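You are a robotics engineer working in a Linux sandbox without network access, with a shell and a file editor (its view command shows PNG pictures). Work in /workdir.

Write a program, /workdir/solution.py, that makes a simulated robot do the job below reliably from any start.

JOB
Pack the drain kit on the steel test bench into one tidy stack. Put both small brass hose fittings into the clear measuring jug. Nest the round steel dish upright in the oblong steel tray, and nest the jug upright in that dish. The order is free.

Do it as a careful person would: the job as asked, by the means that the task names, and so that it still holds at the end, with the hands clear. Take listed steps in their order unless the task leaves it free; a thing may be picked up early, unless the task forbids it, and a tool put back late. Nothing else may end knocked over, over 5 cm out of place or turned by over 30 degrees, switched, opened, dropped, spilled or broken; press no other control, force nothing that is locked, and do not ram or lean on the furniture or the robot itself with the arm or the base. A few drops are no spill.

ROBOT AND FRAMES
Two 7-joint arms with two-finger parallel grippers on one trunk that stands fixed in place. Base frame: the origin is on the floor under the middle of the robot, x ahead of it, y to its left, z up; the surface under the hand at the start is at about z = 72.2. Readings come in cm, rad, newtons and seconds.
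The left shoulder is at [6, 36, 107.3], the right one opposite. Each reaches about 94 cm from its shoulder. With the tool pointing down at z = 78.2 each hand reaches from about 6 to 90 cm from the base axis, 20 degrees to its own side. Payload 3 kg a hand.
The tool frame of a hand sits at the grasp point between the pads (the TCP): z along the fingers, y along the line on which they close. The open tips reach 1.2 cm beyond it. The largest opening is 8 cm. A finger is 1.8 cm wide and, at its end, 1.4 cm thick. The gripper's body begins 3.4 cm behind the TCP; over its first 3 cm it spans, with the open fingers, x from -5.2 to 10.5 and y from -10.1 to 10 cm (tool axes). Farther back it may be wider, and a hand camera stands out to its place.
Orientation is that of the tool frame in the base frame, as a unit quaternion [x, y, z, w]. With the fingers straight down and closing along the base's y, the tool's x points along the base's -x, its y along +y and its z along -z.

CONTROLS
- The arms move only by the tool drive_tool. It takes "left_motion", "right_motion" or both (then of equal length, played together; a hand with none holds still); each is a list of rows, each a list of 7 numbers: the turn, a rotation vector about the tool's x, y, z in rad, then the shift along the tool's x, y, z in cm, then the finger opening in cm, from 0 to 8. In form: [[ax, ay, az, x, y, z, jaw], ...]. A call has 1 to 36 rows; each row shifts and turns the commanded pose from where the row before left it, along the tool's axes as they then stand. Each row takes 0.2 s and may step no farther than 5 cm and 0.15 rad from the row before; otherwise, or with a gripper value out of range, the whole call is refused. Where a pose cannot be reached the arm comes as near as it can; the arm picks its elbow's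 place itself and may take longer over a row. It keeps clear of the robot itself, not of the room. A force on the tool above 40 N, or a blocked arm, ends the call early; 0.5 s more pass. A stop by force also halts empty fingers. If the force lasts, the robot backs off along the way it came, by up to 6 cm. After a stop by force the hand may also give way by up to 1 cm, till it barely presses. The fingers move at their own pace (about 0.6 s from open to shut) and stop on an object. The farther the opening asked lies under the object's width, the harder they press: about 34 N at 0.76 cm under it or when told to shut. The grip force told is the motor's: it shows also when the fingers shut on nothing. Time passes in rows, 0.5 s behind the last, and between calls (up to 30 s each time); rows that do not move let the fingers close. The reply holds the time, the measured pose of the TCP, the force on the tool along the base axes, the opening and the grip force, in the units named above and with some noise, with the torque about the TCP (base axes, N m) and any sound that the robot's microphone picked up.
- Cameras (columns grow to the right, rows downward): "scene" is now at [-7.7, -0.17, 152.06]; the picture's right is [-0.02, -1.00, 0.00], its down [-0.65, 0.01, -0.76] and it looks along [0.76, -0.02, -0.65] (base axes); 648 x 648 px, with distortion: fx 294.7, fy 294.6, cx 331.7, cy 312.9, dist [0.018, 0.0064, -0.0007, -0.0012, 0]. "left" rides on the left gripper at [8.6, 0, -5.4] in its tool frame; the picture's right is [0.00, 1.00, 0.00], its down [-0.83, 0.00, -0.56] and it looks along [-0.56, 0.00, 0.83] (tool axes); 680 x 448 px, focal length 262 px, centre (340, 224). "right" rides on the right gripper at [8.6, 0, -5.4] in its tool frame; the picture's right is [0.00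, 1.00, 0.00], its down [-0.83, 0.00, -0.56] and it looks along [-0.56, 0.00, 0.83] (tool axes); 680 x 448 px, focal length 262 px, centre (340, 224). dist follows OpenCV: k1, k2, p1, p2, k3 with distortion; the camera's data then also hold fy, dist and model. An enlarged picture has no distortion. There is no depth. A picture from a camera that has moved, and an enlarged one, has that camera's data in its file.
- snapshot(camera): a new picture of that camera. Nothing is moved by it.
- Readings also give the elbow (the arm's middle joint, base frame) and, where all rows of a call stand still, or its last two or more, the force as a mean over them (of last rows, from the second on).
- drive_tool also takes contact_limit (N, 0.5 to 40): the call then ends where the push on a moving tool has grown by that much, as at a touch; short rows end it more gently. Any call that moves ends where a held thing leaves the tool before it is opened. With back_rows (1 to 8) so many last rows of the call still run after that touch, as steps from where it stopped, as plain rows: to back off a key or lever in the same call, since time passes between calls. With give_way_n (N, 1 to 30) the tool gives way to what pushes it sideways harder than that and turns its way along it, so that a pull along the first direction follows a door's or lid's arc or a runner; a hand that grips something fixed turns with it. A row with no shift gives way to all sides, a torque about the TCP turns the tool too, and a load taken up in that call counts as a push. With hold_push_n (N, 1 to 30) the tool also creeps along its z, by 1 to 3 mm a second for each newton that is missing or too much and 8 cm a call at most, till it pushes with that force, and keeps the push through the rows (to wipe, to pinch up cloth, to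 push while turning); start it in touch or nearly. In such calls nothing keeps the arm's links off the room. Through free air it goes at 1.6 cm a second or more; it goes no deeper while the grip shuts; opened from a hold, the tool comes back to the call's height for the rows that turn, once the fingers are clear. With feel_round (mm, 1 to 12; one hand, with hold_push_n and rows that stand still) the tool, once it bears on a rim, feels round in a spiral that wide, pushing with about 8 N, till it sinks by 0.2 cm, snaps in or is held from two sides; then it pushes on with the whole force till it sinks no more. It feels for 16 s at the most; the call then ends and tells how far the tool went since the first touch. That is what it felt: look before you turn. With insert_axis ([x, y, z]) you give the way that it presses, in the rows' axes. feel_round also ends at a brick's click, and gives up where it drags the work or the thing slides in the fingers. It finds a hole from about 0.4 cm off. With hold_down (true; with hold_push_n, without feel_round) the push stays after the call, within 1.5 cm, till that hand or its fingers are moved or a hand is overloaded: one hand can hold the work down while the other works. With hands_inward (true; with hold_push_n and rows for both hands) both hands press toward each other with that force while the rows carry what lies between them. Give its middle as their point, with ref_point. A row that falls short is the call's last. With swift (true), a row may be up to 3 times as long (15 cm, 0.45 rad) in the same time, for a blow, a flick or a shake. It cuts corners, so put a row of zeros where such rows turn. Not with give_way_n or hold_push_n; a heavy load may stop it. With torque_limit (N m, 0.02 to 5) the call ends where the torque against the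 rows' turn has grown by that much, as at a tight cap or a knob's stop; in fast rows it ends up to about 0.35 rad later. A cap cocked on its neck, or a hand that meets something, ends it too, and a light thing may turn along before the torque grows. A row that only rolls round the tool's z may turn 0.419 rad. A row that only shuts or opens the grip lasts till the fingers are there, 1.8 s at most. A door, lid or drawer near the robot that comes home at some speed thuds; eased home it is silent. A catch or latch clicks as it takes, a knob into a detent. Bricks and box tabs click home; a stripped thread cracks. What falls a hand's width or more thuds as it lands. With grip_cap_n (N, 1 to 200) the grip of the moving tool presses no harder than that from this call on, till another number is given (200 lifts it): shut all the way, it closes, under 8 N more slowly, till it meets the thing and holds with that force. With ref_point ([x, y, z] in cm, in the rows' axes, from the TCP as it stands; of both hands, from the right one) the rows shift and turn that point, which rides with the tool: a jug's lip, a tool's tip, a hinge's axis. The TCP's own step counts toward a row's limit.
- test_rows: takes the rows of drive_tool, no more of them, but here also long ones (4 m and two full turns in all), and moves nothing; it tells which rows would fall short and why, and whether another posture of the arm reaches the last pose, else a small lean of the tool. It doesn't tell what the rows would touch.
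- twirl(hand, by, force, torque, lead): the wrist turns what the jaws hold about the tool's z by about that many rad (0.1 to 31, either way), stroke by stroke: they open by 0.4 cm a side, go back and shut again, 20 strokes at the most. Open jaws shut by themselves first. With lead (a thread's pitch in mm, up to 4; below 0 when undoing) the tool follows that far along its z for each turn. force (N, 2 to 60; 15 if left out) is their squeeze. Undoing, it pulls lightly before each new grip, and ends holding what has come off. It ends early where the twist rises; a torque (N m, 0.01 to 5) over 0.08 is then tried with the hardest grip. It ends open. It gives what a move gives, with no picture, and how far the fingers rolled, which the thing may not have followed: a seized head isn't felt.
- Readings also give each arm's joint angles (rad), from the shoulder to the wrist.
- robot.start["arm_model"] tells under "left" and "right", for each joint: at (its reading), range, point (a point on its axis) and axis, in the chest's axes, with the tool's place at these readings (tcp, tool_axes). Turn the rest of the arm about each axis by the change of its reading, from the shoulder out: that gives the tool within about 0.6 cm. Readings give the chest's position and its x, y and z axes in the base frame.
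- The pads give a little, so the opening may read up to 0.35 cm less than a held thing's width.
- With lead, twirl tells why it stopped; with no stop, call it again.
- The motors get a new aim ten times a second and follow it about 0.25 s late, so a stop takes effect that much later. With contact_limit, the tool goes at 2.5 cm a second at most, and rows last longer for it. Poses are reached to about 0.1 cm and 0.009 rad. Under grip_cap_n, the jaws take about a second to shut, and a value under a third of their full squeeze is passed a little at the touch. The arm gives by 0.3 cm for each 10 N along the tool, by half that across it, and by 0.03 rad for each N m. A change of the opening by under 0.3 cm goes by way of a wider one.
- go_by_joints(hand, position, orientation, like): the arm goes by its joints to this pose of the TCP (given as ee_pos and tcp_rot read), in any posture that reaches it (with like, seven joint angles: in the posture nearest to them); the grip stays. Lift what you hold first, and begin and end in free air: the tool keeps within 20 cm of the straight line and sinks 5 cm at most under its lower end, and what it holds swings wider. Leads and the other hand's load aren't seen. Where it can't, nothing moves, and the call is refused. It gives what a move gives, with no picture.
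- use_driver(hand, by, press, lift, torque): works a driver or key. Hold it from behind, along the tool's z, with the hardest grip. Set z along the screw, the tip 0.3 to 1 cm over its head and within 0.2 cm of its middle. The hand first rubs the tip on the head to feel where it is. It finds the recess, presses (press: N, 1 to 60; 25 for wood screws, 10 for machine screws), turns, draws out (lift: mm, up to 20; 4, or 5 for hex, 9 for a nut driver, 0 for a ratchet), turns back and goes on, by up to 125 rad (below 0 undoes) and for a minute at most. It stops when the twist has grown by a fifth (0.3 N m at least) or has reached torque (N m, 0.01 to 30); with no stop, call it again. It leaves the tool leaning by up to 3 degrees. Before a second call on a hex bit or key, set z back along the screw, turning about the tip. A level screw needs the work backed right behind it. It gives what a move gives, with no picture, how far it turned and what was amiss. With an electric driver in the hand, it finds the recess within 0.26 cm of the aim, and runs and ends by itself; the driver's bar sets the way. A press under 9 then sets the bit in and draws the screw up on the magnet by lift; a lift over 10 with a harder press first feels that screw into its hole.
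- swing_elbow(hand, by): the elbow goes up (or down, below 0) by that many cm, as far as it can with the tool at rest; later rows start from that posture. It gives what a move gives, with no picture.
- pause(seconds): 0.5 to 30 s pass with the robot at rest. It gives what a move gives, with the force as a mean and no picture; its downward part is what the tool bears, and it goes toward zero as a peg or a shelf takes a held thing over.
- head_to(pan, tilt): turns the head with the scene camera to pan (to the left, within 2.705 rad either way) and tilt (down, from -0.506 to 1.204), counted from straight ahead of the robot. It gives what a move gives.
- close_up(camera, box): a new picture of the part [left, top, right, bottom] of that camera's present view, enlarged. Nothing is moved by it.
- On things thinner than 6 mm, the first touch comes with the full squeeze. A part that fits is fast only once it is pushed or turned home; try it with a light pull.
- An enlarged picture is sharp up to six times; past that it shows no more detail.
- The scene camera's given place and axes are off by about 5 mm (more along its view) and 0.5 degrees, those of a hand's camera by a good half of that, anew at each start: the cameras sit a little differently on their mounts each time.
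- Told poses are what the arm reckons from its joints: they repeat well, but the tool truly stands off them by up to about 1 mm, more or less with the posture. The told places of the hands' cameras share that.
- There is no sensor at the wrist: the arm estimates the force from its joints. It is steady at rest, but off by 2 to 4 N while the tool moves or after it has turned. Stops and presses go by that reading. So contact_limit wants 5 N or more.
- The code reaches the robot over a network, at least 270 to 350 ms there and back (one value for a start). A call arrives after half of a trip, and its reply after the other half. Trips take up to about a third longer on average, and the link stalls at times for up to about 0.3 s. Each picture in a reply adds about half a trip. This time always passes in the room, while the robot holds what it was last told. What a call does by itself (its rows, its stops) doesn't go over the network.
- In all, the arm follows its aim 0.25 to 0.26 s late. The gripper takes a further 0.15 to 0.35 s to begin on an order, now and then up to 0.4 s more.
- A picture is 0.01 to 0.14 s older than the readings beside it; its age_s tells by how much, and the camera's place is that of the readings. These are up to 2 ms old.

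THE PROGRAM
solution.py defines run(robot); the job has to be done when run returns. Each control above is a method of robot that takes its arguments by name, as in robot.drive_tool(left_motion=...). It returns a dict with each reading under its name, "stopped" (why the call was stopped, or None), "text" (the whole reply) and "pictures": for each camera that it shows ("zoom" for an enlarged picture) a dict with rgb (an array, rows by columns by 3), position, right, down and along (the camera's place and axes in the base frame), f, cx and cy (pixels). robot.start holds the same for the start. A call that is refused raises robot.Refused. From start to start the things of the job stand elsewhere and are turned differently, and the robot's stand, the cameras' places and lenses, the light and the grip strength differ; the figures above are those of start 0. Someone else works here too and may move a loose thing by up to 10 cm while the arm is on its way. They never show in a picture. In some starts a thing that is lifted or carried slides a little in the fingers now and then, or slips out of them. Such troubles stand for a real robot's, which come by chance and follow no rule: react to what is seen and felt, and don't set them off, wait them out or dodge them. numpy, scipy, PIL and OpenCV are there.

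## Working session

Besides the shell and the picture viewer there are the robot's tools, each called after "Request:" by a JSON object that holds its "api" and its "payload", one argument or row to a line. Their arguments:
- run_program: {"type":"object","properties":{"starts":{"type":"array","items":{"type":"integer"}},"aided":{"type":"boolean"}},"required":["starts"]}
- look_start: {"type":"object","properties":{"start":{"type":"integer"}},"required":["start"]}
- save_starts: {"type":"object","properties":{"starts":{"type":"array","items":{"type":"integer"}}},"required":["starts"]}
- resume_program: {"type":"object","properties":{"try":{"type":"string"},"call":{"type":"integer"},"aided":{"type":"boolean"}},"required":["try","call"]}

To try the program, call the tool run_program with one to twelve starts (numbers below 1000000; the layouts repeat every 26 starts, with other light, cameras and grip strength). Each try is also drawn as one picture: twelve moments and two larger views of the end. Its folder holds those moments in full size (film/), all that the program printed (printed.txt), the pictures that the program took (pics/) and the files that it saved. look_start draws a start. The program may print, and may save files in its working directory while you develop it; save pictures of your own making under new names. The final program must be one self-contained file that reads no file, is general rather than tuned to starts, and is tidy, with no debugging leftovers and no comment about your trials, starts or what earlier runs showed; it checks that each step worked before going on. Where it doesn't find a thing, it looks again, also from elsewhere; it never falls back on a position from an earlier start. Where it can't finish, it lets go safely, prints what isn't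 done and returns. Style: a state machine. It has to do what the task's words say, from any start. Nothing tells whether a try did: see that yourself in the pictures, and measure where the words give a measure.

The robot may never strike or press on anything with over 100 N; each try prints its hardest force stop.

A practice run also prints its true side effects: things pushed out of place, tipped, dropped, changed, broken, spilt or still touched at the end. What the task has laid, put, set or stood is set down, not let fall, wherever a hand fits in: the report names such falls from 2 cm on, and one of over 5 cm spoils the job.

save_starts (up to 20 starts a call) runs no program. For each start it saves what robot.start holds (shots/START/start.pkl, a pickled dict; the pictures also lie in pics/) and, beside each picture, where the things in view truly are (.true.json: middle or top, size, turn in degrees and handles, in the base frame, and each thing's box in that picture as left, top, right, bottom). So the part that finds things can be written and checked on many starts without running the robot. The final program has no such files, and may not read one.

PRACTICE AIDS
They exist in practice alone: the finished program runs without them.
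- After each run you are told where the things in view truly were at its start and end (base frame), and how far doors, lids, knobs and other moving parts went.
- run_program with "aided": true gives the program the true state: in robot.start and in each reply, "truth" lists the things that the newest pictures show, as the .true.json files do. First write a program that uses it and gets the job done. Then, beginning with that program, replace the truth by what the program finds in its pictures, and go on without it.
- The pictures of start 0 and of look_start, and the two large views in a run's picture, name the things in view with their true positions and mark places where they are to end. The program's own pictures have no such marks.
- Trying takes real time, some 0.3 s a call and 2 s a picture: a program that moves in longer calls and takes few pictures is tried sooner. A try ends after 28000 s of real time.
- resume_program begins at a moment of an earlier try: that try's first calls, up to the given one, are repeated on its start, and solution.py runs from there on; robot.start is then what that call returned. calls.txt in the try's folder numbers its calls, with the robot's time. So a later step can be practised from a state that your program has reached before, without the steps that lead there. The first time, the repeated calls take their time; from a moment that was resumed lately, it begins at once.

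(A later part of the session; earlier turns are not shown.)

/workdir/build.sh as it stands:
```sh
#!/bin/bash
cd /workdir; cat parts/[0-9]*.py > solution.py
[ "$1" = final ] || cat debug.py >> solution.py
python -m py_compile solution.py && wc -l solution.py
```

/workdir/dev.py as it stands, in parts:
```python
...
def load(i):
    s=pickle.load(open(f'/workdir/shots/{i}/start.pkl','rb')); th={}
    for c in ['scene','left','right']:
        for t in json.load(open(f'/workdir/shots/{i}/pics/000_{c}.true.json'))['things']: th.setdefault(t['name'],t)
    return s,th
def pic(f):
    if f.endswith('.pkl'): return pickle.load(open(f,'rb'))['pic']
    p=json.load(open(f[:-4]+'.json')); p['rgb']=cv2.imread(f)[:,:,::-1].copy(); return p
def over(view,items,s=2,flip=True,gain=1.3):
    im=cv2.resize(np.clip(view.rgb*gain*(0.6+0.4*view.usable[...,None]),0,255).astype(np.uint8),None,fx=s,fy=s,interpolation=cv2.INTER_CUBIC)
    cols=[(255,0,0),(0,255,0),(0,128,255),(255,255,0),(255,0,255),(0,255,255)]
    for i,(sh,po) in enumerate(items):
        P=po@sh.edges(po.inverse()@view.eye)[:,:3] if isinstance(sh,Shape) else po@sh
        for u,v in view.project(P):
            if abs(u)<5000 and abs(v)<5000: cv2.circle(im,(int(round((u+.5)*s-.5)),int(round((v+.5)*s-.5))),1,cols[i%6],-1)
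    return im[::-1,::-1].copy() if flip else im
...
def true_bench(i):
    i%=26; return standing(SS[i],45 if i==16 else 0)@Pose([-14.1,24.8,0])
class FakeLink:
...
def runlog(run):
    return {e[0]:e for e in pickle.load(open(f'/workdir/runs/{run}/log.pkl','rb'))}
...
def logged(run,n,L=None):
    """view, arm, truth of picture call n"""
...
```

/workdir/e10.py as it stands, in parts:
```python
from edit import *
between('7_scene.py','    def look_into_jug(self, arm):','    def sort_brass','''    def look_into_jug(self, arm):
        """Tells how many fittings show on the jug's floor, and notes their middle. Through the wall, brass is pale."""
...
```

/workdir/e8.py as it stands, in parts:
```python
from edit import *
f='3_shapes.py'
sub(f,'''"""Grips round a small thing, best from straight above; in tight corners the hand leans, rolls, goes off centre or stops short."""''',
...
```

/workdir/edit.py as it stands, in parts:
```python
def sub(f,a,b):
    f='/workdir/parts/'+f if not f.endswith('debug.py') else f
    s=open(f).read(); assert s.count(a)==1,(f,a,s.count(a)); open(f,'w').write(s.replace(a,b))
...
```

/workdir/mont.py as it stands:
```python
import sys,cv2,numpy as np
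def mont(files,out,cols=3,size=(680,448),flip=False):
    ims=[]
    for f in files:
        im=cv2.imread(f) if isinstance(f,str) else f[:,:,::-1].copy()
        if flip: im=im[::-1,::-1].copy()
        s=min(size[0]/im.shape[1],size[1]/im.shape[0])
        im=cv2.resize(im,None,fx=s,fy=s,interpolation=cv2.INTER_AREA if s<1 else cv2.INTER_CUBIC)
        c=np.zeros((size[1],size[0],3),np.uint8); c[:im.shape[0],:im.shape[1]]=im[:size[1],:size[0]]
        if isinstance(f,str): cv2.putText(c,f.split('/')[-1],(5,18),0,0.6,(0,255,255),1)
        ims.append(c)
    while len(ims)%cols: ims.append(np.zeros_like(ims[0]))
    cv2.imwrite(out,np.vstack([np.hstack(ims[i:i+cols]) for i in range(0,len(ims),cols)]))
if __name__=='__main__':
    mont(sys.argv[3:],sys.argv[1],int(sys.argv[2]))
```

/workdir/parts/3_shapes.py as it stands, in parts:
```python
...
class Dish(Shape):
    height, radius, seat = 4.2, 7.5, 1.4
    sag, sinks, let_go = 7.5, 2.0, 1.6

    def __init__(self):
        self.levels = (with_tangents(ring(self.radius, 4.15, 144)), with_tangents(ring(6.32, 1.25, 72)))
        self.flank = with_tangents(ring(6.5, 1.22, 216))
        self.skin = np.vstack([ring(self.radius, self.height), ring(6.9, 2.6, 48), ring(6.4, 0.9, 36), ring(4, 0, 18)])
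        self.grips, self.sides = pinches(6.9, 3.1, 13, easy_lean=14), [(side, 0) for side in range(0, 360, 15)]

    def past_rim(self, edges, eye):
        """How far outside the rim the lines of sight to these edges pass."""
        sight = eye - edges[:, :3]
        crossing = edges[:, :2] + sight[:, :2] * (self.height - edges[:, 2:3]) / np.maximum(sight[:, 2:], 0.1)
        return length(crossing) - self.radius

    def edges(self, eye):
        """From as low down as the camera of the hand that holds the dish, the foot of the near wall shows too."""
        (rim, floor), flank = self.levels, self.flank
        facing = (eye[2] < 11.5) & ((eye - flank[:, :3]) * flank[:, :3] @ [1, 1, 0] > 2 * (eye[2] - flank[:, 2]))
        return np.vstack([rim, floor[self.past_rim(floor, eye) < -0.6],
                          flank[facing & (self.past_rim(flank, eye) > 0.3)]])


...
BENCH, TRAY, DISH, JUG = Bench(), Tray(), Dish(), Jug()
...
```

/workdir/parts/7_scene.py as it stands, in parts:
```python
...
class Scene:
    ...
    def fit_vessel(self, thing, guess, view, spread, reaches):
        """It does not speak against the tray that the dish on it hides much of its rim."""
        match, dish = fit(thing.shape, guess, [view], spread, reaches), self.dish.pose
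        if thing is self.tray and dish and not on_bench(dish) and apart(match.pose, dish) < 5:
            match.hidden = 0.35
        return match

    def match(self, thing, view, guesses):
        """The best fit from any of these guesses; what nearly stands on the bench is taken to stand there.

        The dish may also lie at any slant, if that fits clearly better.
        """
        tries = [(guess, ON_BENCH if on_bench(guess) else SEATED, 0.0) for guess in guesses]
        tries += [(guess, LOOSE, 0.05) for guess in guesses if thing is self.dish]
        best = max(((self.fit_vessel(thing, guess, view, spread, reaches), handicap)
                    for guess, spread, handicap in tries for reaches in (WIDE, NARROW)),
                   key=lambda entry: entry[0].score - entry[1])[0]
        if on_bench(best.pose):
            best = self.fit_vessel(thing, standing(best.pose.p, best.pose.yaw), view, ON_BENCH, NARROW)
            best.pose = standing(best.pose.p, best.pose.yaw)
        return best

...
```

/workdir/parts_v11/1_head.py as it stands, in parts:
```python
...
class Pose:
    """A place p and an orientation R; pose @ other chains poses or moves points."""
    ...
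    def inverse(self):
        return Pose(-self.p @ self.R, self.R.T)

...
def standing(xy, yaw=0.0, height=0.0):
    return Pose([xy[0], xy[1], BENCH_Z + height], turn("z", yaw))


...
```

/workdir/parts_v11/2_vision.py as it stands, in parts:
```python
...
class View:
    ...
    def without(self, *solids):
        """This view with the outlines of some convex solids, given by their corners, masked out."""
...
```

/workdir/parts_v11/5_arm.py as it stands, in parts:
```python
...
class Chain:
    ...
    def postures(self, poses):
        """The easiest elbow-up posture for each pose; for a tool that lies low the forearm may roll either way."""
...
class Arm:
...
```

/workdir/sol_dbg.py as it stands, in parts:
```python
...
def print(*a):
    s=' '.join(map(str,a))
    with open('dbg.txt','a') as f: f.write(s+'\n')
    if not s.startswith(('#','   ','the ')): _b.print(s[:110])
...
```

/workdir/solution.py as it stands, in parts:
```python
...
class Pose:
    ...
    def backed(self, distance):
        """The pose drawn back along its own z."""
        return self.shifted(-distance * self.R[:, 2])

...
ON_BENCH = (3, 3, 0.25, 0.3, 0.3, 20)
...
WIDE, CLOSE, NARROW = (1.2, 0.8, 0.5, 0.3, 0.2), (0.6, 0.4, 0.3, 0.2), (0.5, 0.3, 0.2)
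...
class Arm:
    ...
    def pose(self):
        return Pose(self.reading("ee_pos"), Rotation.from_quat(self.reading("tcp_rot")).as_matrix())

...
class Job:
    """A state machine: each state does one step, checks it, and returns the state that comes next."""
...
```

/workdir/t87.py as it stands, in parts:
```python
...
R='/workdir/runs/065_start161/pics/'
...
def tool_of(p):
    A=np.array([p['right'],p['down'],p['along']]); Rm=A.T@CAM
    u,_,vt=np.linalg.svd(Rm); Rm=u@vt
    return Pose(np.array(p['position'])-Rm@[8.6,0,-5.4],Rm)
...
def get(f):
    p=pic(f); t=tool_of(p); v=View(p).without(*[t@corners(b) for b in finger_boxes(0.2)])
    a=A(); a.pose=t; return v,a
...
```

```bash
cd /workdir && cat > t92.py <<'E'
from dev import *
run='066_start11'; L=runlog(run); F=pickle.load(open(f'runs/{run}/fits.pkl','rb'))
ims=[]
for n in (73,75,79,81,85):
    v,arm,tr=logged(run,n,L)
    fs=[x for x in F if x[0]==n and x[1]=='Tray']
    d=[x for x in F if x[0]<=n and x[1]=='Dish']; nd=d[-1][0]; d=max([x for x in d if x[0]==nd],key=lambda x:x[8])
    dish=Pose(d[6],d[7]); v=v.without(dish@DISH.skin)
    print(n,[(x[6].round(1),round(Pose(x[6],x[7]).yaw),round(x[8],2),round(x[9],2)) for x in fs])
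    ims.append(over(v,[(TRAY,Pose(fs[-1][6],fs[-1][7])),(TRAY,standing((88.3,15.8),16))]))
mont(ims,'v/a.png',3,(680,448))
E
python t92.py
```

```text
73 [(array([88.3, 15.8, 72.1]), 14, 0.32, 0.45), (array([88.5, 15.9, 72.1]), 16, 0.56, 0.47), (array([88.3, 15.8, 72.1]), 14, 0.32, 0.45)]
75 [(array([88.3, 15.8, 72.1]), 14, 0.31, 0.45), (array([88.2, 15.8, 71.8]), 18, 0.62, 0.45), (array([88.3, 15.8, 72.1]), 14, 0.31, 0.45), (array([88.3, 15.8, 72.1]), 14, 0.31, 0.45), (array([85.1, 17.4, 72.2]), 108, 0.68, 0.45), (array([85.1, 17.4, 72.2]), 108, 0.68, 0.45), (array([85.7, 15. , 72.2]), 18, 0.49, 0.37), (array([85.9, 15.1, 72.2]), 18, 0.43, 0.38), (array([85.1, 17.4, 72.2]), 108, 0.68, 0.45)]
79 [(array([86.7, 18. , 72.3]), 107, 0.32, 0.48), (array([84.8, 17.5, 72.2]), 105, 0.22, 0.55), (array([86.9, 18.1, 72.2]), 105, 0.35, 0.47)]
81 [(array([88.3, 15.9, 72.2]), 16, 0.71, 0.39), (array([88.3, 15.9, 72.2]), 16, 0.71, 0.39), (array([85.5, 15.1, 72.1]), 22, 0.24, 0.45), (array([85.4, 15.1, 72.2]), 20, 0.18, 0.5), (array([88.3, 15.9, 72.2]), 16, 0.71, 0.39), (array([86.8, 15.5, 72.2]), 15, 0.42, 0.4), (array([86.5, 18. , 72.2]), 106, 0.28, 0.49), (array([86.9, 18.1, 72.3]), 106, 0.31, 0.47), (array([88.3, 15.9, 72.2]), 16, 0.71, 0.39)]
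85 [(array([88.1, 15.8, 72.3]), 18, 0.61, 0.45), (array([88.3, 15.8, 72. ]), 14, 0.33, 0.5), (array([88.1, 15.8, 72.3]), 18, 0.61, 0.45)]
```

View /workdir/v/a.png

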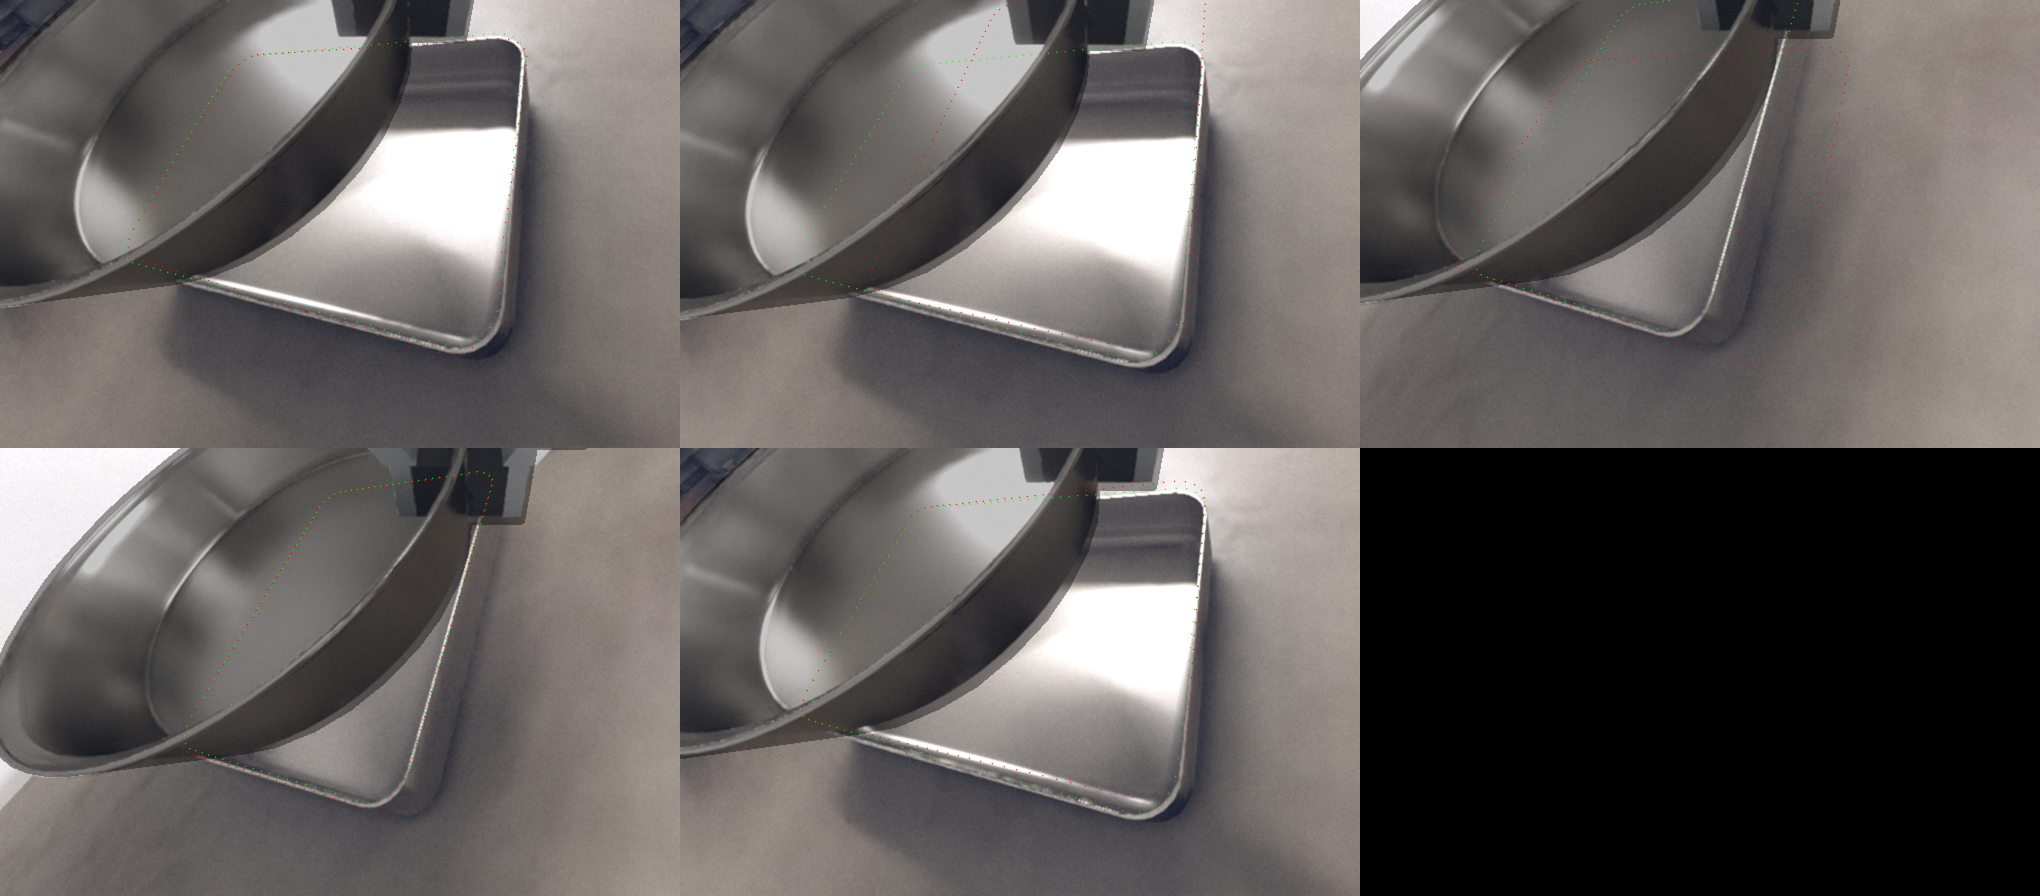

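```bash
cd /workdir && python - <<'E'
from edit import *
sub('7_scene.py','''            best = self.fit_vessel(thing, standing(best.pose.p, best.pose.yaw), view, ON_BENCH, NARROW)
            best.pose''','''            level = self.fit_vessel(thing, standing(best.pose.p, best.pose.yaw), view, ON_BENCH, NARROW)
            best = level if level.score > 0.8 * best.score else best
            best.pose''')
sub('3_shapes.py','sag, sinks, let_go = 7.5, 2.0, 1.6','sag, sinks, let_go = 7.5, 3.0, 1.6')
E
./build.sh && cat >> solution.py <<'E'
_g=Job.grasp; _once=[]
def grasp(self):
    if self.thing is self.scene.dish and not _once:
        _once.append(1); self.plan.tool=self.plan.tool.backed(1.45)
    return _g(self)
Job.grasp=grasp
_fl=Job.first_look
def first_look(self):
    self.packed=2
    return _fl(self)
Job.first_look=first_look
Job.jug_done=property(lambda self: True)
E
```

```text
1974 solution.py
```

Request:
{"api": "run_program", "payload": {
  "starts": [5,11,4,18],
  "aided": true
}}

```text
start 5: the program ran to its end; ended at 74 s after 36 calls; force stops 0; side effects: none; picture: runs/067_start5/film.png
truly, at the start (base frame, cm): brass hose nipple middle [57.5, -26.4, 73.9], turned 133.0 degrees; jug top [57.0, -4.3, 72.6], turned -90.0 degrees; brass hose union middle [50.6, 14.9, 73.7], turned 129.0 degrees; steel parts dish middle [81.3, 39.2, 74.3], turned -55.0 degrees; drip tray top [65.5, 14.0, 72.6], turned 73.0 degrees; measuring jug middle [57.0, -5.8, 79.4], turned -90.0 degrees; parts dish top [81.3, 39.2, 73.6], turned -55.0 degrees; speed dial of the drive middle [97.5, -39.6, 113.9], turned to 0.0 degrees (shut 0.0, open 240.0); stop key of the drive middle [97.5, -41.2, 118.9], slid to -0.0 (shut 0.0, open 0.4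); motor shaft middle [57.8, -39.4, 83.5], turned to 0.0 degrees (shut 0.0, open 360.0); drive isolator middle [98.6, 8.9, 120.9], turned to 0.0 degrees (shut 0.0, open 90.0)
truly, at the end (base frame, cm): brass hose nipple middle [57.5, -26.4, 73.9], turned 133.0 degrees; jug top [57.0, -4.3, 72.6], turned -90.0 degrees; brass hose union middle [50.6, 14.9, 73.7], turned 129.0 degrees; steel parts dish middle [65.6, 14.0, 76.6], turned -68.0 degrees; drip tray top [65.5, 14.0, 72.6], turned 73.0 degrees; measuring jug middle [57.0, -5.8, 79.4], turned -90.0 degrees; parts dish top [65.6, 14.0, 75.9], turned -68.0 degrees
truly, parts that move: speed dial of the drive turns from 0 (shut) to 240 (open) degrees: 0 at the start, 0 to 0 on the way, 0 at the end; stop key of the drive slides from 0 (shut) to 4 (open) mm: -0 at the start, -0 to -0 on the way, -0 at the end; motor shaft turns from 0 (shut) to 360 (open) degrees: 0 at the start, 0 to 0 on the way, 0 at the end; drive isolator turns from 0 (shut) to 90 (open) degrees: 0 at the start, 0 to 0 on the way, 0 at the end
The drain kit is packed.

start 11: the program ran to its end; ended at 164 s after 73 calls; force stops 0; side effects: none; picture: runs/067_start11/film.png
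truly, at the start (base frame, cm): brass hose nipple middle [53.3, -34.8, 73.9], turned -86.0 degrees; jug top [56.8, -16.5, 72.6], turned 14.0 degrees; brass hose union middle [73.9, 15.9, 73.7], turned 51.0 degrees; steel parts dish middle [57.0, 25.3, 74.3], turned -7.0 degrees; drip tray top [88.3, 15.8, 72.6], turned 16.0 degrees; measuring jug middle [58.2, -16.2, 79.4], turned 14.0 degrees; parts dish top [57.0, 25.3, 73.6], turned -7.0 degrees
truly, at the end (base frame, cm): brass hose nipple middle [53.3, -34.8, 73.9], turned -86.0 degrees; jug top [56.8, -16.5, 72.6], turned 14.0 degrees; brass hose union middle [73.9, 15.9, 73.7], turned 51.0 degrees; steel parts dish middle [89.2, 16.4, 76.6], turned -127.0 degrees; drip tray top [89.1, 16.3, 72.6], turned 21.0 degrees; measuring jug middle [58.2, -16.2, 79.4], turned 14.0 degrees; parts dish top [89.2, 16.4, 75.9], turned -127.0 degrees
truly, parts that move: motor shaft turns from 0 (shut) to 360 (open) degrees: 0 at the start, 0 to 0 on the way, 0 at the end; drive isolator turns from 0 (shut) to 90 (open) degrees: 0 at the start, 0 to 0 on the way, 0 at the end
carry: the left arm stopped: stopped in row 8 (left hand): the held thing left the tool; the commanded pose is
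The drain kit is packed.

start 4: the program ran to its end; ended at 96 s after 45 calls; force stops 0; side effects: none; picture: runs/067_start4/film.png
truly, at the start (base frame, cm): brass hose nipple middle [71.0, -39.3, 73.9], turned -87.0 degrees; jug top [62.3, -27.2, 72.6], turned 86.0 degrees; brass hose union middle [62.0, -4.8, 73.7], turned -90.0 degrees; steel parts dish middle [86.8, 26.9, 74.3], turned -5.0 degrees; drip tray top [90.4, 3.3, 72.6], turned 51.0 degrees; measuring jug middle [62.4, -25.8, 79.4], turned 86.0 degrees; parts dish top [86.8, 26.9, 73.6], turned -5.0 degrees; motor shaft middle [67.8, -54.4, 83.5], turned to 0.0 degrees (shut 0.0, open 360.0)
truly, at the end (base frame, cm): brass hose nipple middle [71.0, -39.3, 73.9], turned -87.0 degrees; jug top [62.3, -27.2, 72.6], turned 86.0 degrees; brass hose union middle [62.0, -4.8, 73.7], turned -90.0 degrees; steel parts dish middle [90.5, 3.3, 76.6], turned -26.0 degrees; drip tray top [90.4, 3.3, 72.6], turned 51.0 degrees; measuring jug middle [62.4, -25.8, 79.4], turned 86.0 degrees; parts dish top [90.5, 3.4, 75.9], turned -26.0 degrees
truly, parts that move: motor shaft turns from 0 (shut) to 360 (open) degrees: 0 at the start, 0 to 0 on the way, 0 at the end; drive isolator turns from 0 (shut) to 90 (open) degrees: 0 at the start, 0 to 0 on the way, 0 at the end
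The drain kit is packed.

start 18: the program ran to its end; ended at 78 s after 36 calls; force stops 0; side effects: none; picture: runs/067_start18/film.png
truly, at the start (base frame, cm): brass hose nipple middle [59.5, -37.4, 73.9], turned -137.0 degrees; jug top [62.0, -8.5, 72.6], turned -90.0 degrees; brass hose union middle [61.1, 6.9, 73.7], turned 85.0 degrees; steel parts dish middle [64.2, 20.8, 74.3], turned -178.0 degrees; drip tray top [85.7, 25.6, 72.6], turned -64.0 degrees; measuring jug middle [62.0, -10.0, 79.4], turned -90.0 degrees; parts dish top [64.2, 20.8, 73.6], turned -178.0 degrees
truly, at the end (base frame, cm): brass hose nipple middle [59.5, -37.4, 73.9], turned -137.0 degrees; jug top [62.0, -8.5, 72.6], turned -90.0 degrees; brass hose union middle [61.1, 6.9, 73.7], turned 85.0 degrees; steel parts dish middle [85.7, 25.6, 76.6], turned 84.0 degrees; drip tray top [85.7, 25.6, 72.6], turned -64.0 degrees; measuring jug middle [62.0, -10.0, 79.4], turned -90.0 degrees; parts dish top [85.7, 25.6, 75.9], turned 84.0 degrees
truly, parts that move: motor shaft turns from 0 (shut) to 360 (open) degrees: 0 at the start, 0 to 0 on the way, 0 at the end
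The drain kit is packed.
```

```bash
cd /workdir && for r in 5 11 4 18; do echo == $r; sed -n '/takes the dish/,$p' runs/067_start$r/dbg.txt | grep -v "elbow\|fittings \[" | cut -c1-190; done
```

```text
== 5
the left hand takes the dish to the tray
#9 t12 approach left cost 0.5 [74.67 40.88 75.3 ] lean 13 yaw 75 jaw 3.0 j5 0.1
   #14 confirm dish True sh 0.90 seen 1.00 [81.27 39.25 72.2 ] y-0 t0.0 err [-0.03  0.05  0.  ] truetilt 0
#14 t31 close_in gap 2.95 F [-0.3  1.5 -1. ] at [71.58 41.62 88.92]
   #16 confirm dish True sh 0.86 seen 0.90 [81.27 39.22 72.2 ] y-0 t0.0 err [-0.03  0.02  0.  ] truetilt 0
#16 t37 grasp left cost 0.5 [74.29 41.1  76.71] lean 13 yaw 75 jaw 3.0 j5 0.1
#18 t44 lift gap 0.29 F [ 1.3 -3.2  2.9] at [74.27 41.13 76.71]
   #20 in hand dish sh 0.82 seen 0.79 [80.68 39.54 75.26] y1 t7.8 err [-0.05  0.08  0.04] truetilt 8 gap 0.25
#20 t45 carry left cost 0.5 [59.22 17.39 78.97] lean 20 yaw 60 jaw 1.6 j5 0.3
   #23 in hand dish sh 0.78 seen 0.79 [65.47 13.93 80.6 ] y-14 t0.3 err [-0.02  0.03  0.1 ] truetilt 1 gap 0.25
   #24 confirm tray True sh 0.71 seen 0.52 [65.46 14.14 72.2 ] y73 t0.0 err [-0.04  0.14  0.  ] truetilt 0 dyaw 0.2
#24 t52 perch left cost 0.5 [59.15 17.66 78.92] lean 21 yaw 60 jaw 1.6 j5 0.4
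   #26 perch sh 0.80/0.80 seen 0.38 rel [-0.03  0.14  6.41] tilt 0.3 true [-0.03  0.1   6.2 ] tilt 1 cam [-6.55 10.92 13.81] trayh -0.11
#28 t61 release gap 0.25 F [-1.5  0.  -1.4] at [59.27 17.57 78.91]
   #31 confirm dish True sh 0.86 seen 1.00 [65.6  14.01 74.6 ] y-14 t0.6 err [-0.02  0.02  0.1 ] truetilt 1
#31 t65 choose gap 1.66 F [-0.5 -1.  -1.4] at [54.73 19.95 91.98]
#31 t65 wind_up 
The drain kit is packed.
== 11
the left hand takes the dish to the tray
#9 t12 approach left cost 0.3 [60.38 19.4  75.3 ] lean 13 yaw 30 jaw 3.0 j5 -0.2
   #14 confirm dish True sh 0.85 seen 1.00 [56.96 25.27 72.2 ] y0 t0.0 err [-0.04 -0.03  0.  ] truetilt 0
#14 t28 close_in gap 3.04 F [-1.1  1.3 -0.1] at [61.92 16.7  88.94]
   #16 confirm dish True sh 0.69 seen 0.88 [56.98 25.29 72.2 ] y1 t0.0 err [-0.02 -0.01  0.  ] truetilt 0
#16 t35 grasp left cost 0.3 [60.61 19.04 76.71] lean 13 yaw 30 jaw 3.0 j5 -0.2
#18 t41 lift gap 0.52 F [ 0.   2.1 -0.4] at [60.65 19.07 76.7 ]
   #20 in hand dish sh 0.62 seen 0.81 [57.33 24.66 75.04] y1 t9.6 err [0.02 0.04 0.01] truetilt 10 gap 0.46
#20 t43 carry left cost 0.3 [84.75 22.2  78.97] lean 22 yaw -150 jaw 1.6 j5 0.4
   #25 in hand dish sh 0.67 seen 0.87 [88.19 17.02 78.6 ] y-178 t16.4 err [ 0.19  0.01 -0.09] truetilt 17 gap 0.67
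   #26 confirm tray True sh 0.70 seen 0.44 [88.56 15.9  72.2 ] y17 t0.0 err [0.26 0.1  0.  ] truetilt 0 dyaw 1.2
#26 t58 carry left cost 2.0 [84.33 22.42 79.07] lean 39 yaw -149 jaw 1.6 j5 0.8
carry: the left arm stopped: stopped in row 8 (left hand): the held thing left the tool; the commanded pose is now the measured one
#28 t63 recover gap 0.0 F [  6.1  -3.7 -11.7] at [84.72 22.26 87.23]
#31 t66 survey 
   #38 bench sh 0.54 seen 1.05 [ 51.12 -29.07  72.2 ] y0 t0.0
   #39 confirm dish True sh 0.43 seen 1.00 [90.96 17.49 74.44] y17 t25.2 err [-0.09 -0.08  0.04] truetilt 25
   #40 confirm tray True sh 0.67 seen 0.66 [88.3  15.72 72.2 ] y17 t0.0 err [0.2  0.12 0.  ] truetilt 0 dyaw 0.0
   #41 confirm jug True sh 0.35 seen 0.93 [ 56.74 -16.46  72.2 ] y12 t0.0 err [-0.06  0.04  0.  ] truetilt 0 dyaw -2.0
#41 t83 choose 
the left hand takes the dish to the tray
#41 t83 approach left cost 1.5 [89.35 23.94 78.04] lean 25 yaw 180 jaw 3.0 j5 0.1
   #47 confirm dish True sh 0.67 seen 1.00 [91.16 17.56 74.39] y19 t25.8 err [ 0.1  -0.05 -0.02] truetilt 25
#47 t110 close_in gap 3.0 F [-0.2  0.6  1.6] at [83.64 25.34 90.78]
   #49 confirm dish True sh 0.68 seen 0.85 [91.14 17.6  74.41] y15 t25.1 err [0.09 0.05 0.01] truetilt 25
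#49 t118 grasp left cost 1.6 [89.14 23.94 78.21] lean 37 yaw -176 jaw 3.0 j5 -0.0
   #51 MOVED steel drip tray [88.1, 15.6, 73.9] -> [89.2, 15.8, 73.9] tilt 0
#51 t125 lift gap 0.52 F [ 0.8 -1.8  0.3] at [89.22 23.8  78.28]
   #53 in hand dish sh 0.69 seen 0.79 [91.81 18.09 77.75] y19 t28.0 err [0.08 0.05 0.  ] truetilt 28 gap 0.47
#53 t126 carry left cost 0.8 [82.13 18.94 78.01] lean 22 yaw -116 jaw 1.6 j5 -0.2
   #56 in hand dish sh 0.62 seen 0.79 [88.38 15.71 80.52] y75 t1.4 err [0.11 0.16 0.02] truetilt 1 gap 0.44
   #57 confirm tray True sh 0.83 seen 0.47 [89.25 16.51 72.2 ] y21 t0.0 err [0.25 0.31 0.  ] truetilt 0 dyaw 0.2
#57 t134 carry left cost 1.1 [82.88 19.64 78.05] lean 23 yaw -116 jaw 1.6 j5 -0.2
   #60 in hand dish sh 0.63 seen 0.80 [89.28 16.48 80.5 ] y75 t0.0 err [ 0.18  0.08 -0.  ] truetilt 1 gap 0.44
   #61 confirm tray True sh 0.80 seen 0.46 [89.23 16.48 72.2 ] y21 t0.0 err [0.23 0.28 0.  ] truetilt 0 dyaw 0.1
#61 t139 perch left cost 0.9 [82.81 19.63 78.1 ] lean 23 yaw -116 jaw 1.6 j5 -0.2
   #63 perch sh 0.62/0.57 seen 0.36 rel [-0.09  0.05  6.59] tilt 0.2 true [0.17 0.15 6.5 ] tilt 1 cam [-0.65 11.61 14.99] trayh -0.13
#65 t149 release gap 0.43 F [-1.1 -0.9 -2. ] at [82.93 19.65 78.04]
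   #68 confirm dish True sh 0.84 seen 1.00 [89.31 16.65 74.55] y75 t0.7 err [0.09 0.23 0.05] truetilt 1
#68 t153 choose gap 1.63 F [-1.3  0.1 -1.1] at [77.41 19.12 90.83]
#68 t153 wind_up 
The drain kit is packed.
== 4
the left hand takes the dish to the tray
#9 t13 approach left cost 0.4 [80.13 26.9  75.3 ] lean 13 yaw -90 jaw 3.0 j5 -0.0
   #14 confirm dish True sh 0.86 seen 1.00 [86.93 26.89 72.2 ] y-0 t0.0 err [ 0.13 -0.01  0.  ] truetilt 0
#14 t31 close_in gap 2.97 F [ 1.5 -2.4  0.6] at [76.96 26.88 88.95]
   #15 MOVED steel parts dish [86.8, 26.9, 74.3] -> [86.4, 32.0, 74.3] tilt 0
   #16 confirm dish False sh 0.24 seen 0.92 [86.93 26.89 72.2 ] y-0 t0.0 err [ 0.53 -5.11  0.  ] truetilt 0
#17 t43 approach left cost 0.4 [80.03 26.95 75.3 ] lean 13 yaw -90 jaw 3.0 j5 -0.0
   #20 confirm dish False sh 0.16 seen 1.00 [86.93 26.89 72.2 ] y-0 t0.0 err [ 0.53 -5.11  0.  ] truetilt 0
   #22 confirm dish True sh 0.89 seen 0.83 [86.54 32.01 72.2 ] y-1 t0.0 err [0.14 0.01 0.  ] truetilt 0
#22 t45 approach left cost 0.4 [79.64 32.09 75.3 ] lean 13 yaw -91 jaw 3.0 j5 -0.0
   #25 confirm dish True sh 0.87 seen 1.00 [86.51 31.99 72.2 ] y-1 t0.0 err [ 0.11 -0.01  0.  ] truetilt 0
#25 t51 close_in gap 2.97 F [-0.4 -1.7 -1.6] at [76.52 32.12 88.93]
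   #27 confirm dish True sh 0.82 seen 0.89 [86.55 32.01 72.2 ] y-2 t0.0 err [0.15 0.01 0.  ] truetilt 0
#27 t57 grasp left cost 0.4 [79.33 32.17 76.71] lean 13 yaw -91 jaw 3.0 j5 -0.0
#29 t64 lift gap 0.49 F [-0.5  1.8  0.2] at [79.4  32.28 76.69]
   #31 in hand dish sh 0.72 seen 0.82 [86.22 31.83 75.3 ] y-3 t8.2 err [ 0.12  0.09 -0.02] truetilt 8 gap 0.41
#31 t66 carry left cost 0.2 [83.47  6.05 78.83] lean 21 yaw -107 jaw 1.6 j5 -0.0
   #34 in hand dish sh 0.76 seen 0.81 [90.3   3.64 80.27] y-20 t1.7 err [ 0.14 -0.01  0.07] truetilt 2 gap 0.38
   #35 confirm tray True sh 0.77 seen 0.51 [90.55  3.31 72.2 ] y52 t0.0 err [0.15 0.01 0.  ] truetilt 0 dyaw 0.6
#35 t73 perch left cost 0.3 [83.55  5.93 79.01] lean 23 yaw -107 jaw 1.6 j5 0.0
   #37 perch sh 0.73/0.72 seen 0.41 rel [-0.15  0.03  6.44] tilt 0.4 true [-0.06  0.08  6.4 ] tilt 1 cam [ 5.1  12.16 13.65] trayh -0.06
#39 t82 release gap 0.38 F [ 0.7  1.7 -4.1] at [83.62  5.98 79.  ]
   #42 confirm dish True sh 0.83 seen 1.00 [90.57  3.37 74.55] y52 t0.3 err [0.06 0.06 0.05] truetilt 1
#42 t87 choose gap 1.59 F [ 2.7  0.5 -2.7] at [78.45  7.95 91.87]
#42 t87 wind_up 
The drain kit is packed.
== 18
the left hand takes the dish to the tray
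#9 t13 approach left cost 0.3 [70.06 17.3  75.3 ] lean 13 yaw 60 jaw 3.0 j5 -0.0
   #14 confirm dish True sh 0.88 seen 1.00 [64.11 20.67 72.2 ] y0 t0.0 err [-0.09 -0.13  0.  ] truetilt 0
#14 t30 close_in gap 3.03 F [ 1.5 -0.4 -0.4] at [72.78 15.7  88.91]
   #16 confirm dish True sh 0.85 seen 0.89 [64.16 20.71 72.2 ] y0 t0.0 err [-0.04 -0.09  0.  ] truetilt 0
#16 t38 grasp left cost 0.3 [70.42 17.11 76.71] lean 13 yaw 60 jaw 3.0 j5 -0.0
#18 t44 lift gap 0.3 F [-0.3  0.3  1.4] at [70.34 17.14 76.69]
   #20 in hand dish sh 0.67 seen 0.81 [64.25 19.92 75.4 ] y5 t6.6 err [ 0.03  0.02 -0.02] truetilt 7 gap 0.26
#20 t46 carry left cost 0.4 [81.23 20.33 78.93] lean 20 yaw -45 jaw 1.6 j5 -0.3
   #23 in hand dish sh 0.75 seen 0.81 [85.97 25.93 80.59] y-101 t0.6 err [ 0.18  0.15 -0.01] truetilt 1 gap 0.26
   #24 confirm tray True sh 0.83 seen 0.50 [85.76 25.71 72.2 ] y116 t0.0 err [0.06 0.11 0.  ] truetilt 0 dyaw 179.9
#24 t54 perch left cost 0.4 [80.99 20.13 78.94] lean 20 yaw -44 jaw 1.6 j5 -0.4
   #26 perch sh 0.75/0.72 seen 0.37 rel [-0.07 -0.01  6.41] tilt 0.4 true [0.  0.  6.4] tilt 0 cam [ 4.43 11.37 13.86] trayh -0.01
#28 t63 release gap 0.26 F [-1.   2.2 -3.5] at [81.09 20.09 78.89]
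   #31 confirm dish True sh 0.89 seen 1.00 [85.76 25.8  74.53] y-100 t0.7 err [0.09 0.19 0.03] truetilt 1
#31 t67 choose gap 1.66 F [-1.1  1.9 -3.5] at [77.88 16.47 92.02]
#31 t67 wind_up 
The drain kit is packed.
```

```bash
cd /workdir && ./build.sh final && ls runs/065_start153/pics | grep png | tr '\n' ' ' | cut -c1-1500; echo; sed -n 25,125p runs/065_start153/calls.txt | tr '\n' ';'
```

```text
1871 solution.py
000_left.png 000_right.png 000_scene.png 007_left.png 008_right.png 009_zoom.png 010_zoom.png 012_zoom.png 019_left.png 020_zoom.png 023_left.png 024_zoom.png 032_zoom.png 037_left.png 049_right.png 050_zoom.png 053_right.png 054_zoom.png 065_left.png 067_right.png 068_zoom.png 069_zoom.png 070_zoom.png 077_right.png 078_zoom.png 081_right.png 082_zoom.png 103_right.png 104_zoom.png 108_right.png 109_zoom.png 112_right.png 113_zoom.png 124_left.png 125_right.png 126_zoom.png 127_zoom.png 129_zoom.png 135_right.png 136_zoom.png 138_right.png 139_zoom.png 150_zoom.png 154_right.png 165_zoom.png 168_zoom.png 172_zoom.png 178_zoom.png 179_zoom.png 181_left.png 186_zoom.png 190_zoom.png 191_left.png 195_zoom.png 200_zoom.png 204_zoom.png 205_zoom.png 221_zoom.png 222_zoom.png 

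25 69.5 s drive_tool;26 71.0 s drive_tool;27 74.1 s drive_tool;28 74.5 s snapshot;29 80.8 s test_rows;30 86.4 s drive_tool;31 87.7 s swing_elbow;32 89.0 s drive_tool;33 90.3 s swing_elbow;34 90.7 s test_rows;35 97.4 s drive_tool;36 99.2 s drive_tool;37 99.6 s snapshot;38 100.2 s close_up;39 105.8 s drive_tool;40 106.2 s snapshot;41 106.8 s close_up;42 111.2 s drive_tool;43 113.2 s drive_tool;44 115.0 s drive_tool;45 116.7 s drive_tool;46 117.1 s test_rows;47 124.2 s drive_tool;48 127.1 s go_by_joints;49 130.7 s go_by_joints;50 131.1 s snapshot;51 131.7 s snapshot;52 133.6 s close_up;53 135.3 s close_up;54 137.0 s close_up;55 148.0 s go_by_joints;56 148.5 s test_rows;57 156.4 s drive_tool;58 160.1 s drive_tool;59 160.4 s snapshot;60 161.1 s close_up;61 168.2 s drive_tool;62 168.5 s snapshot;63 169.2 s close_up;64 173.7 s drive_tool;65 175.5 s drive_tool;66 179.1 s test_rows;67 187.2 s drive_tool;68 188.3 s drive_tool;69 190.0 s drive_tool;70 191.7 s drive_tool;71 193.4 s drive_tool;72 195.1 s drive_tool;73 196.8 s drive_tool;74 198.5 s drive_tool;75 200.2 s drive_tool;76 201.9 s drive_tool;77 203.6 s drive_tool;78 205.3 s drive_tool;79 207.2 s drive_tool;80 209.3 s drive_tool;81 209.7 s snapshot;82 210.3 s close_up;83 213.0 s test_rows;84 220.2 s drive_tool;85 220.5 s snapshot;86 221.1 s close_up;87 227.4 s drive_tool;88 227.8 s snapshot;89 228.4 s close_up;90 232.3 s drive_tool;91 233.4 s drive_tool;92 234.7 s drive_tool;93 235.1 s test_rows;94 237.7 s drive_tool;95 239.5 s swing_elbow;96 242.1 s drive_tool;97 245.1 s go_by_joints;98 247.6 s go_by_joints;99 248.0 s snapshot;100 248.6 s snapshot;101 250.6 s close_up;102 252.9 s close_up;103 255.2 s close_up;104 261.9 s go_by_joints;105 262.3 s test_rows;106 266.0 s drive_tool;107 267.6 s drive_tool;108 267.9 s snapshot;109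 268.6 s close_up;110 275.7 s drive_tool;111 276.1 s snapshot;112 276.7 s close_up;113 281.3 s drive_tool;114 282.7 s drive_tool;115 288.6 s test_rows;116 292.1 s drive_tool;117 293.2 s drive_tool;118 294.1 s test_rows;119 302.3 s drive_tool;120 305.2 s drive_tool;121 305.6 s close_up;122 309.8 s drive_tool;123 311.3 s drive_tool;124 314.2 s drive_tool;125 314.6 s snapshot;
```

View /workdir/runs/065_start153/film.png

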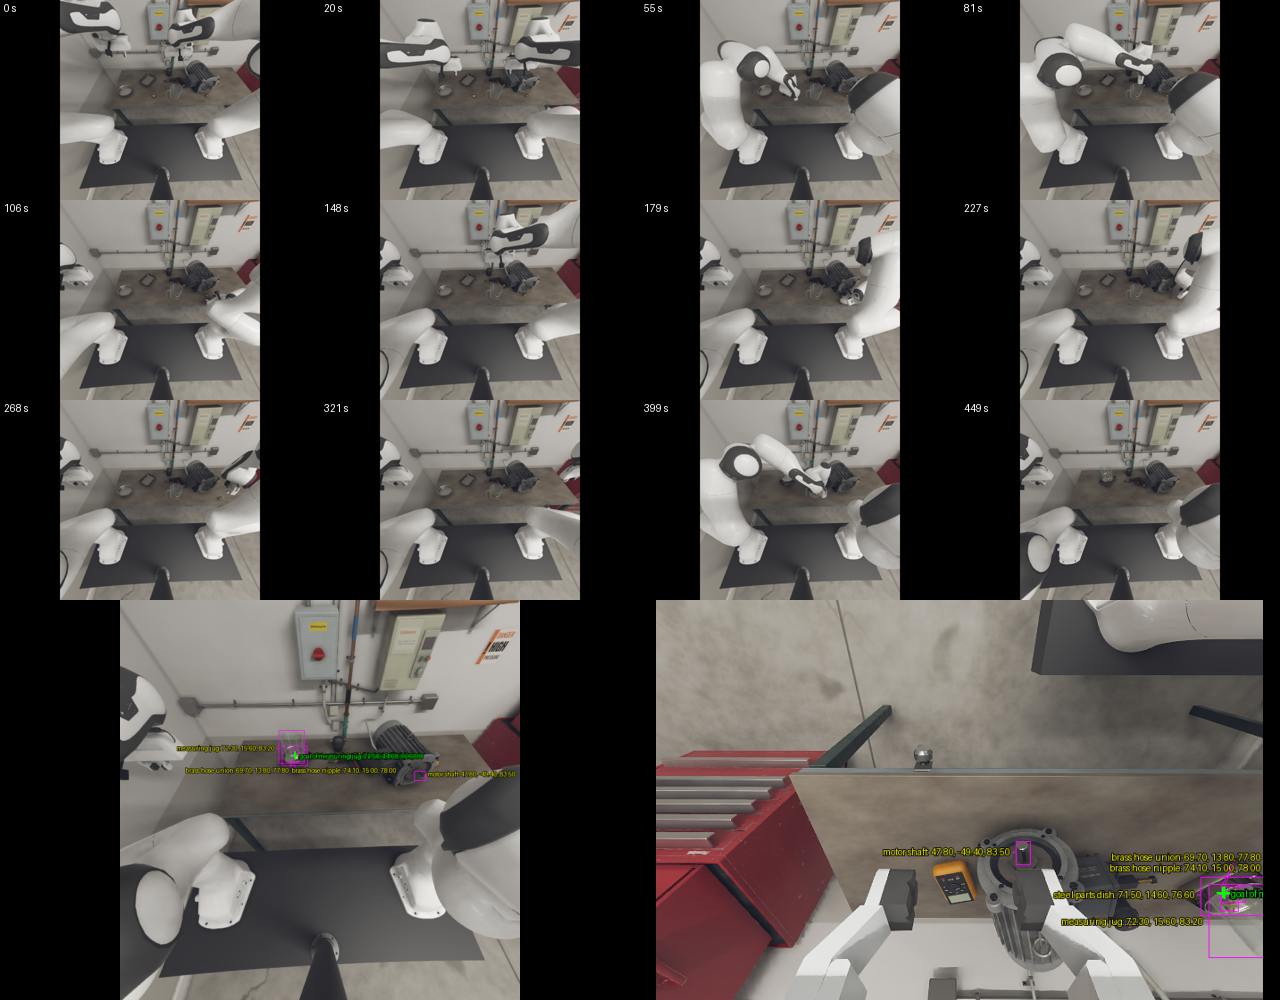

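```bash
cd /workdir && R=runs/065_start153/pics; python mont.py v/a.png 3 $R/053_right.png $R/081_right.png $R/103_right.png $R/108_right.png $R/112_right.png $R/125_right.png $R/135_right.png $R/138_right.png runs/065_start153/film/$(ls runs/065_start153/film | sed -n 8p); python - <<'E'
from dev import *
from t87 import tool_of
s,th=load(153%26); arm=Arm(FakeLink(s),'right')
print({k:v.get('centre') for k,v in th.items() if 'brass' in k})
for n in ('053','081','103','108','112','135','138'):
    t=tool_of(pic(f'/workdir/runs/065_start153/pics/{n}_right.png')); a,st=arm.chain.postures([t,t.backed(-4.5)])
    print(n,t.p,'lean',round(180-t.tilt),'z',t.R[:,2],'x',t.R[:,0],a[1],st, 'bench',true_bench(153).inverse()@t.backed(-4.5).p)
print(arm.chain.limits.T, arm.chain.shoulder)
E
```

```text
{'brass hose nipple': [45.2, -49.4, 73.9], 'brass hose union': [47.9, 7.1, 73.7]}
053 [ 39.61 -50.3   77.6 ] lean 60 z [ 0.8   0.34 -0.5 ] x [0.41 0.3  0.86] [-0.73  0.48  0.08  2.65  2.09  1.01 -0.13] [2.16 1.81] bench [  7.3  -24.76   3.17]
081 [ 41.63 -47.84  77.84] lean 51 z [ 0.71  0.32 -0.63] x [0.5  0.41 0.76] [-0.49  0.44  0.04  2.62  2.21  0.82 -0.09] [2.26 1.85] bench [  8.9  -22.42   2.79]
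103 [ 34.87 -64.39  79.95] lean 51 z [ 0.71  0.32 -0.63] x [0.5  0.41 0.77] [-1.04  0.42  0.09  2.52  1.6   0.83  0.08] [0.87 0.85] bench [  2.17 -38.97   4.92]
108 [ 41.34 -61.45  88.06] lean 0 z [-0.  0. -1.] x [-0.82 -0.57 -0.  ] [-0.62  0.16  0.    2.61  0.01  0.37 -1.23] [0.34 0.33] bench [  5.43 -37.43  11.36]
112 [ 41.34 -61.39  78.57] lean 0 z [-0.  0. -1.] x [-0.82 -0.57 -0.  ] [-0.63  0.47  0.    2.54  0.    0.13 -1.23] [0.24 0.13] bench [  5.43 -37.38   1.87]
135 [ 41.5  -61.42  88.03] lean 0 z [ 0.    0.01 -1.  ] x [-0.34 -0.94 -0.01] [-0.62  0.17  0.    2.61  0.01  0.37 -1.85] [0.33 0.32] bench [  5.61 -37.4   11.33]
138 [ 41.3  -61.3   78.55] lean 0 z [ 0.    0.01 -1.  ] x [-0.27 -0.96 -0.01] [-0.63  0.47  0.01  2.55  0.    0.13 -1.93] [0.25 0.13] bench [  5.4  -37.27   1.85]
[[-2.86 -1.73 -2.86  0.1  -2.86 -0.58 -3.65]
 [ 2.86  1.73  2.86  3.04  2.86  3.12  2.08]] [  5.99 -35.99 107.29]
```

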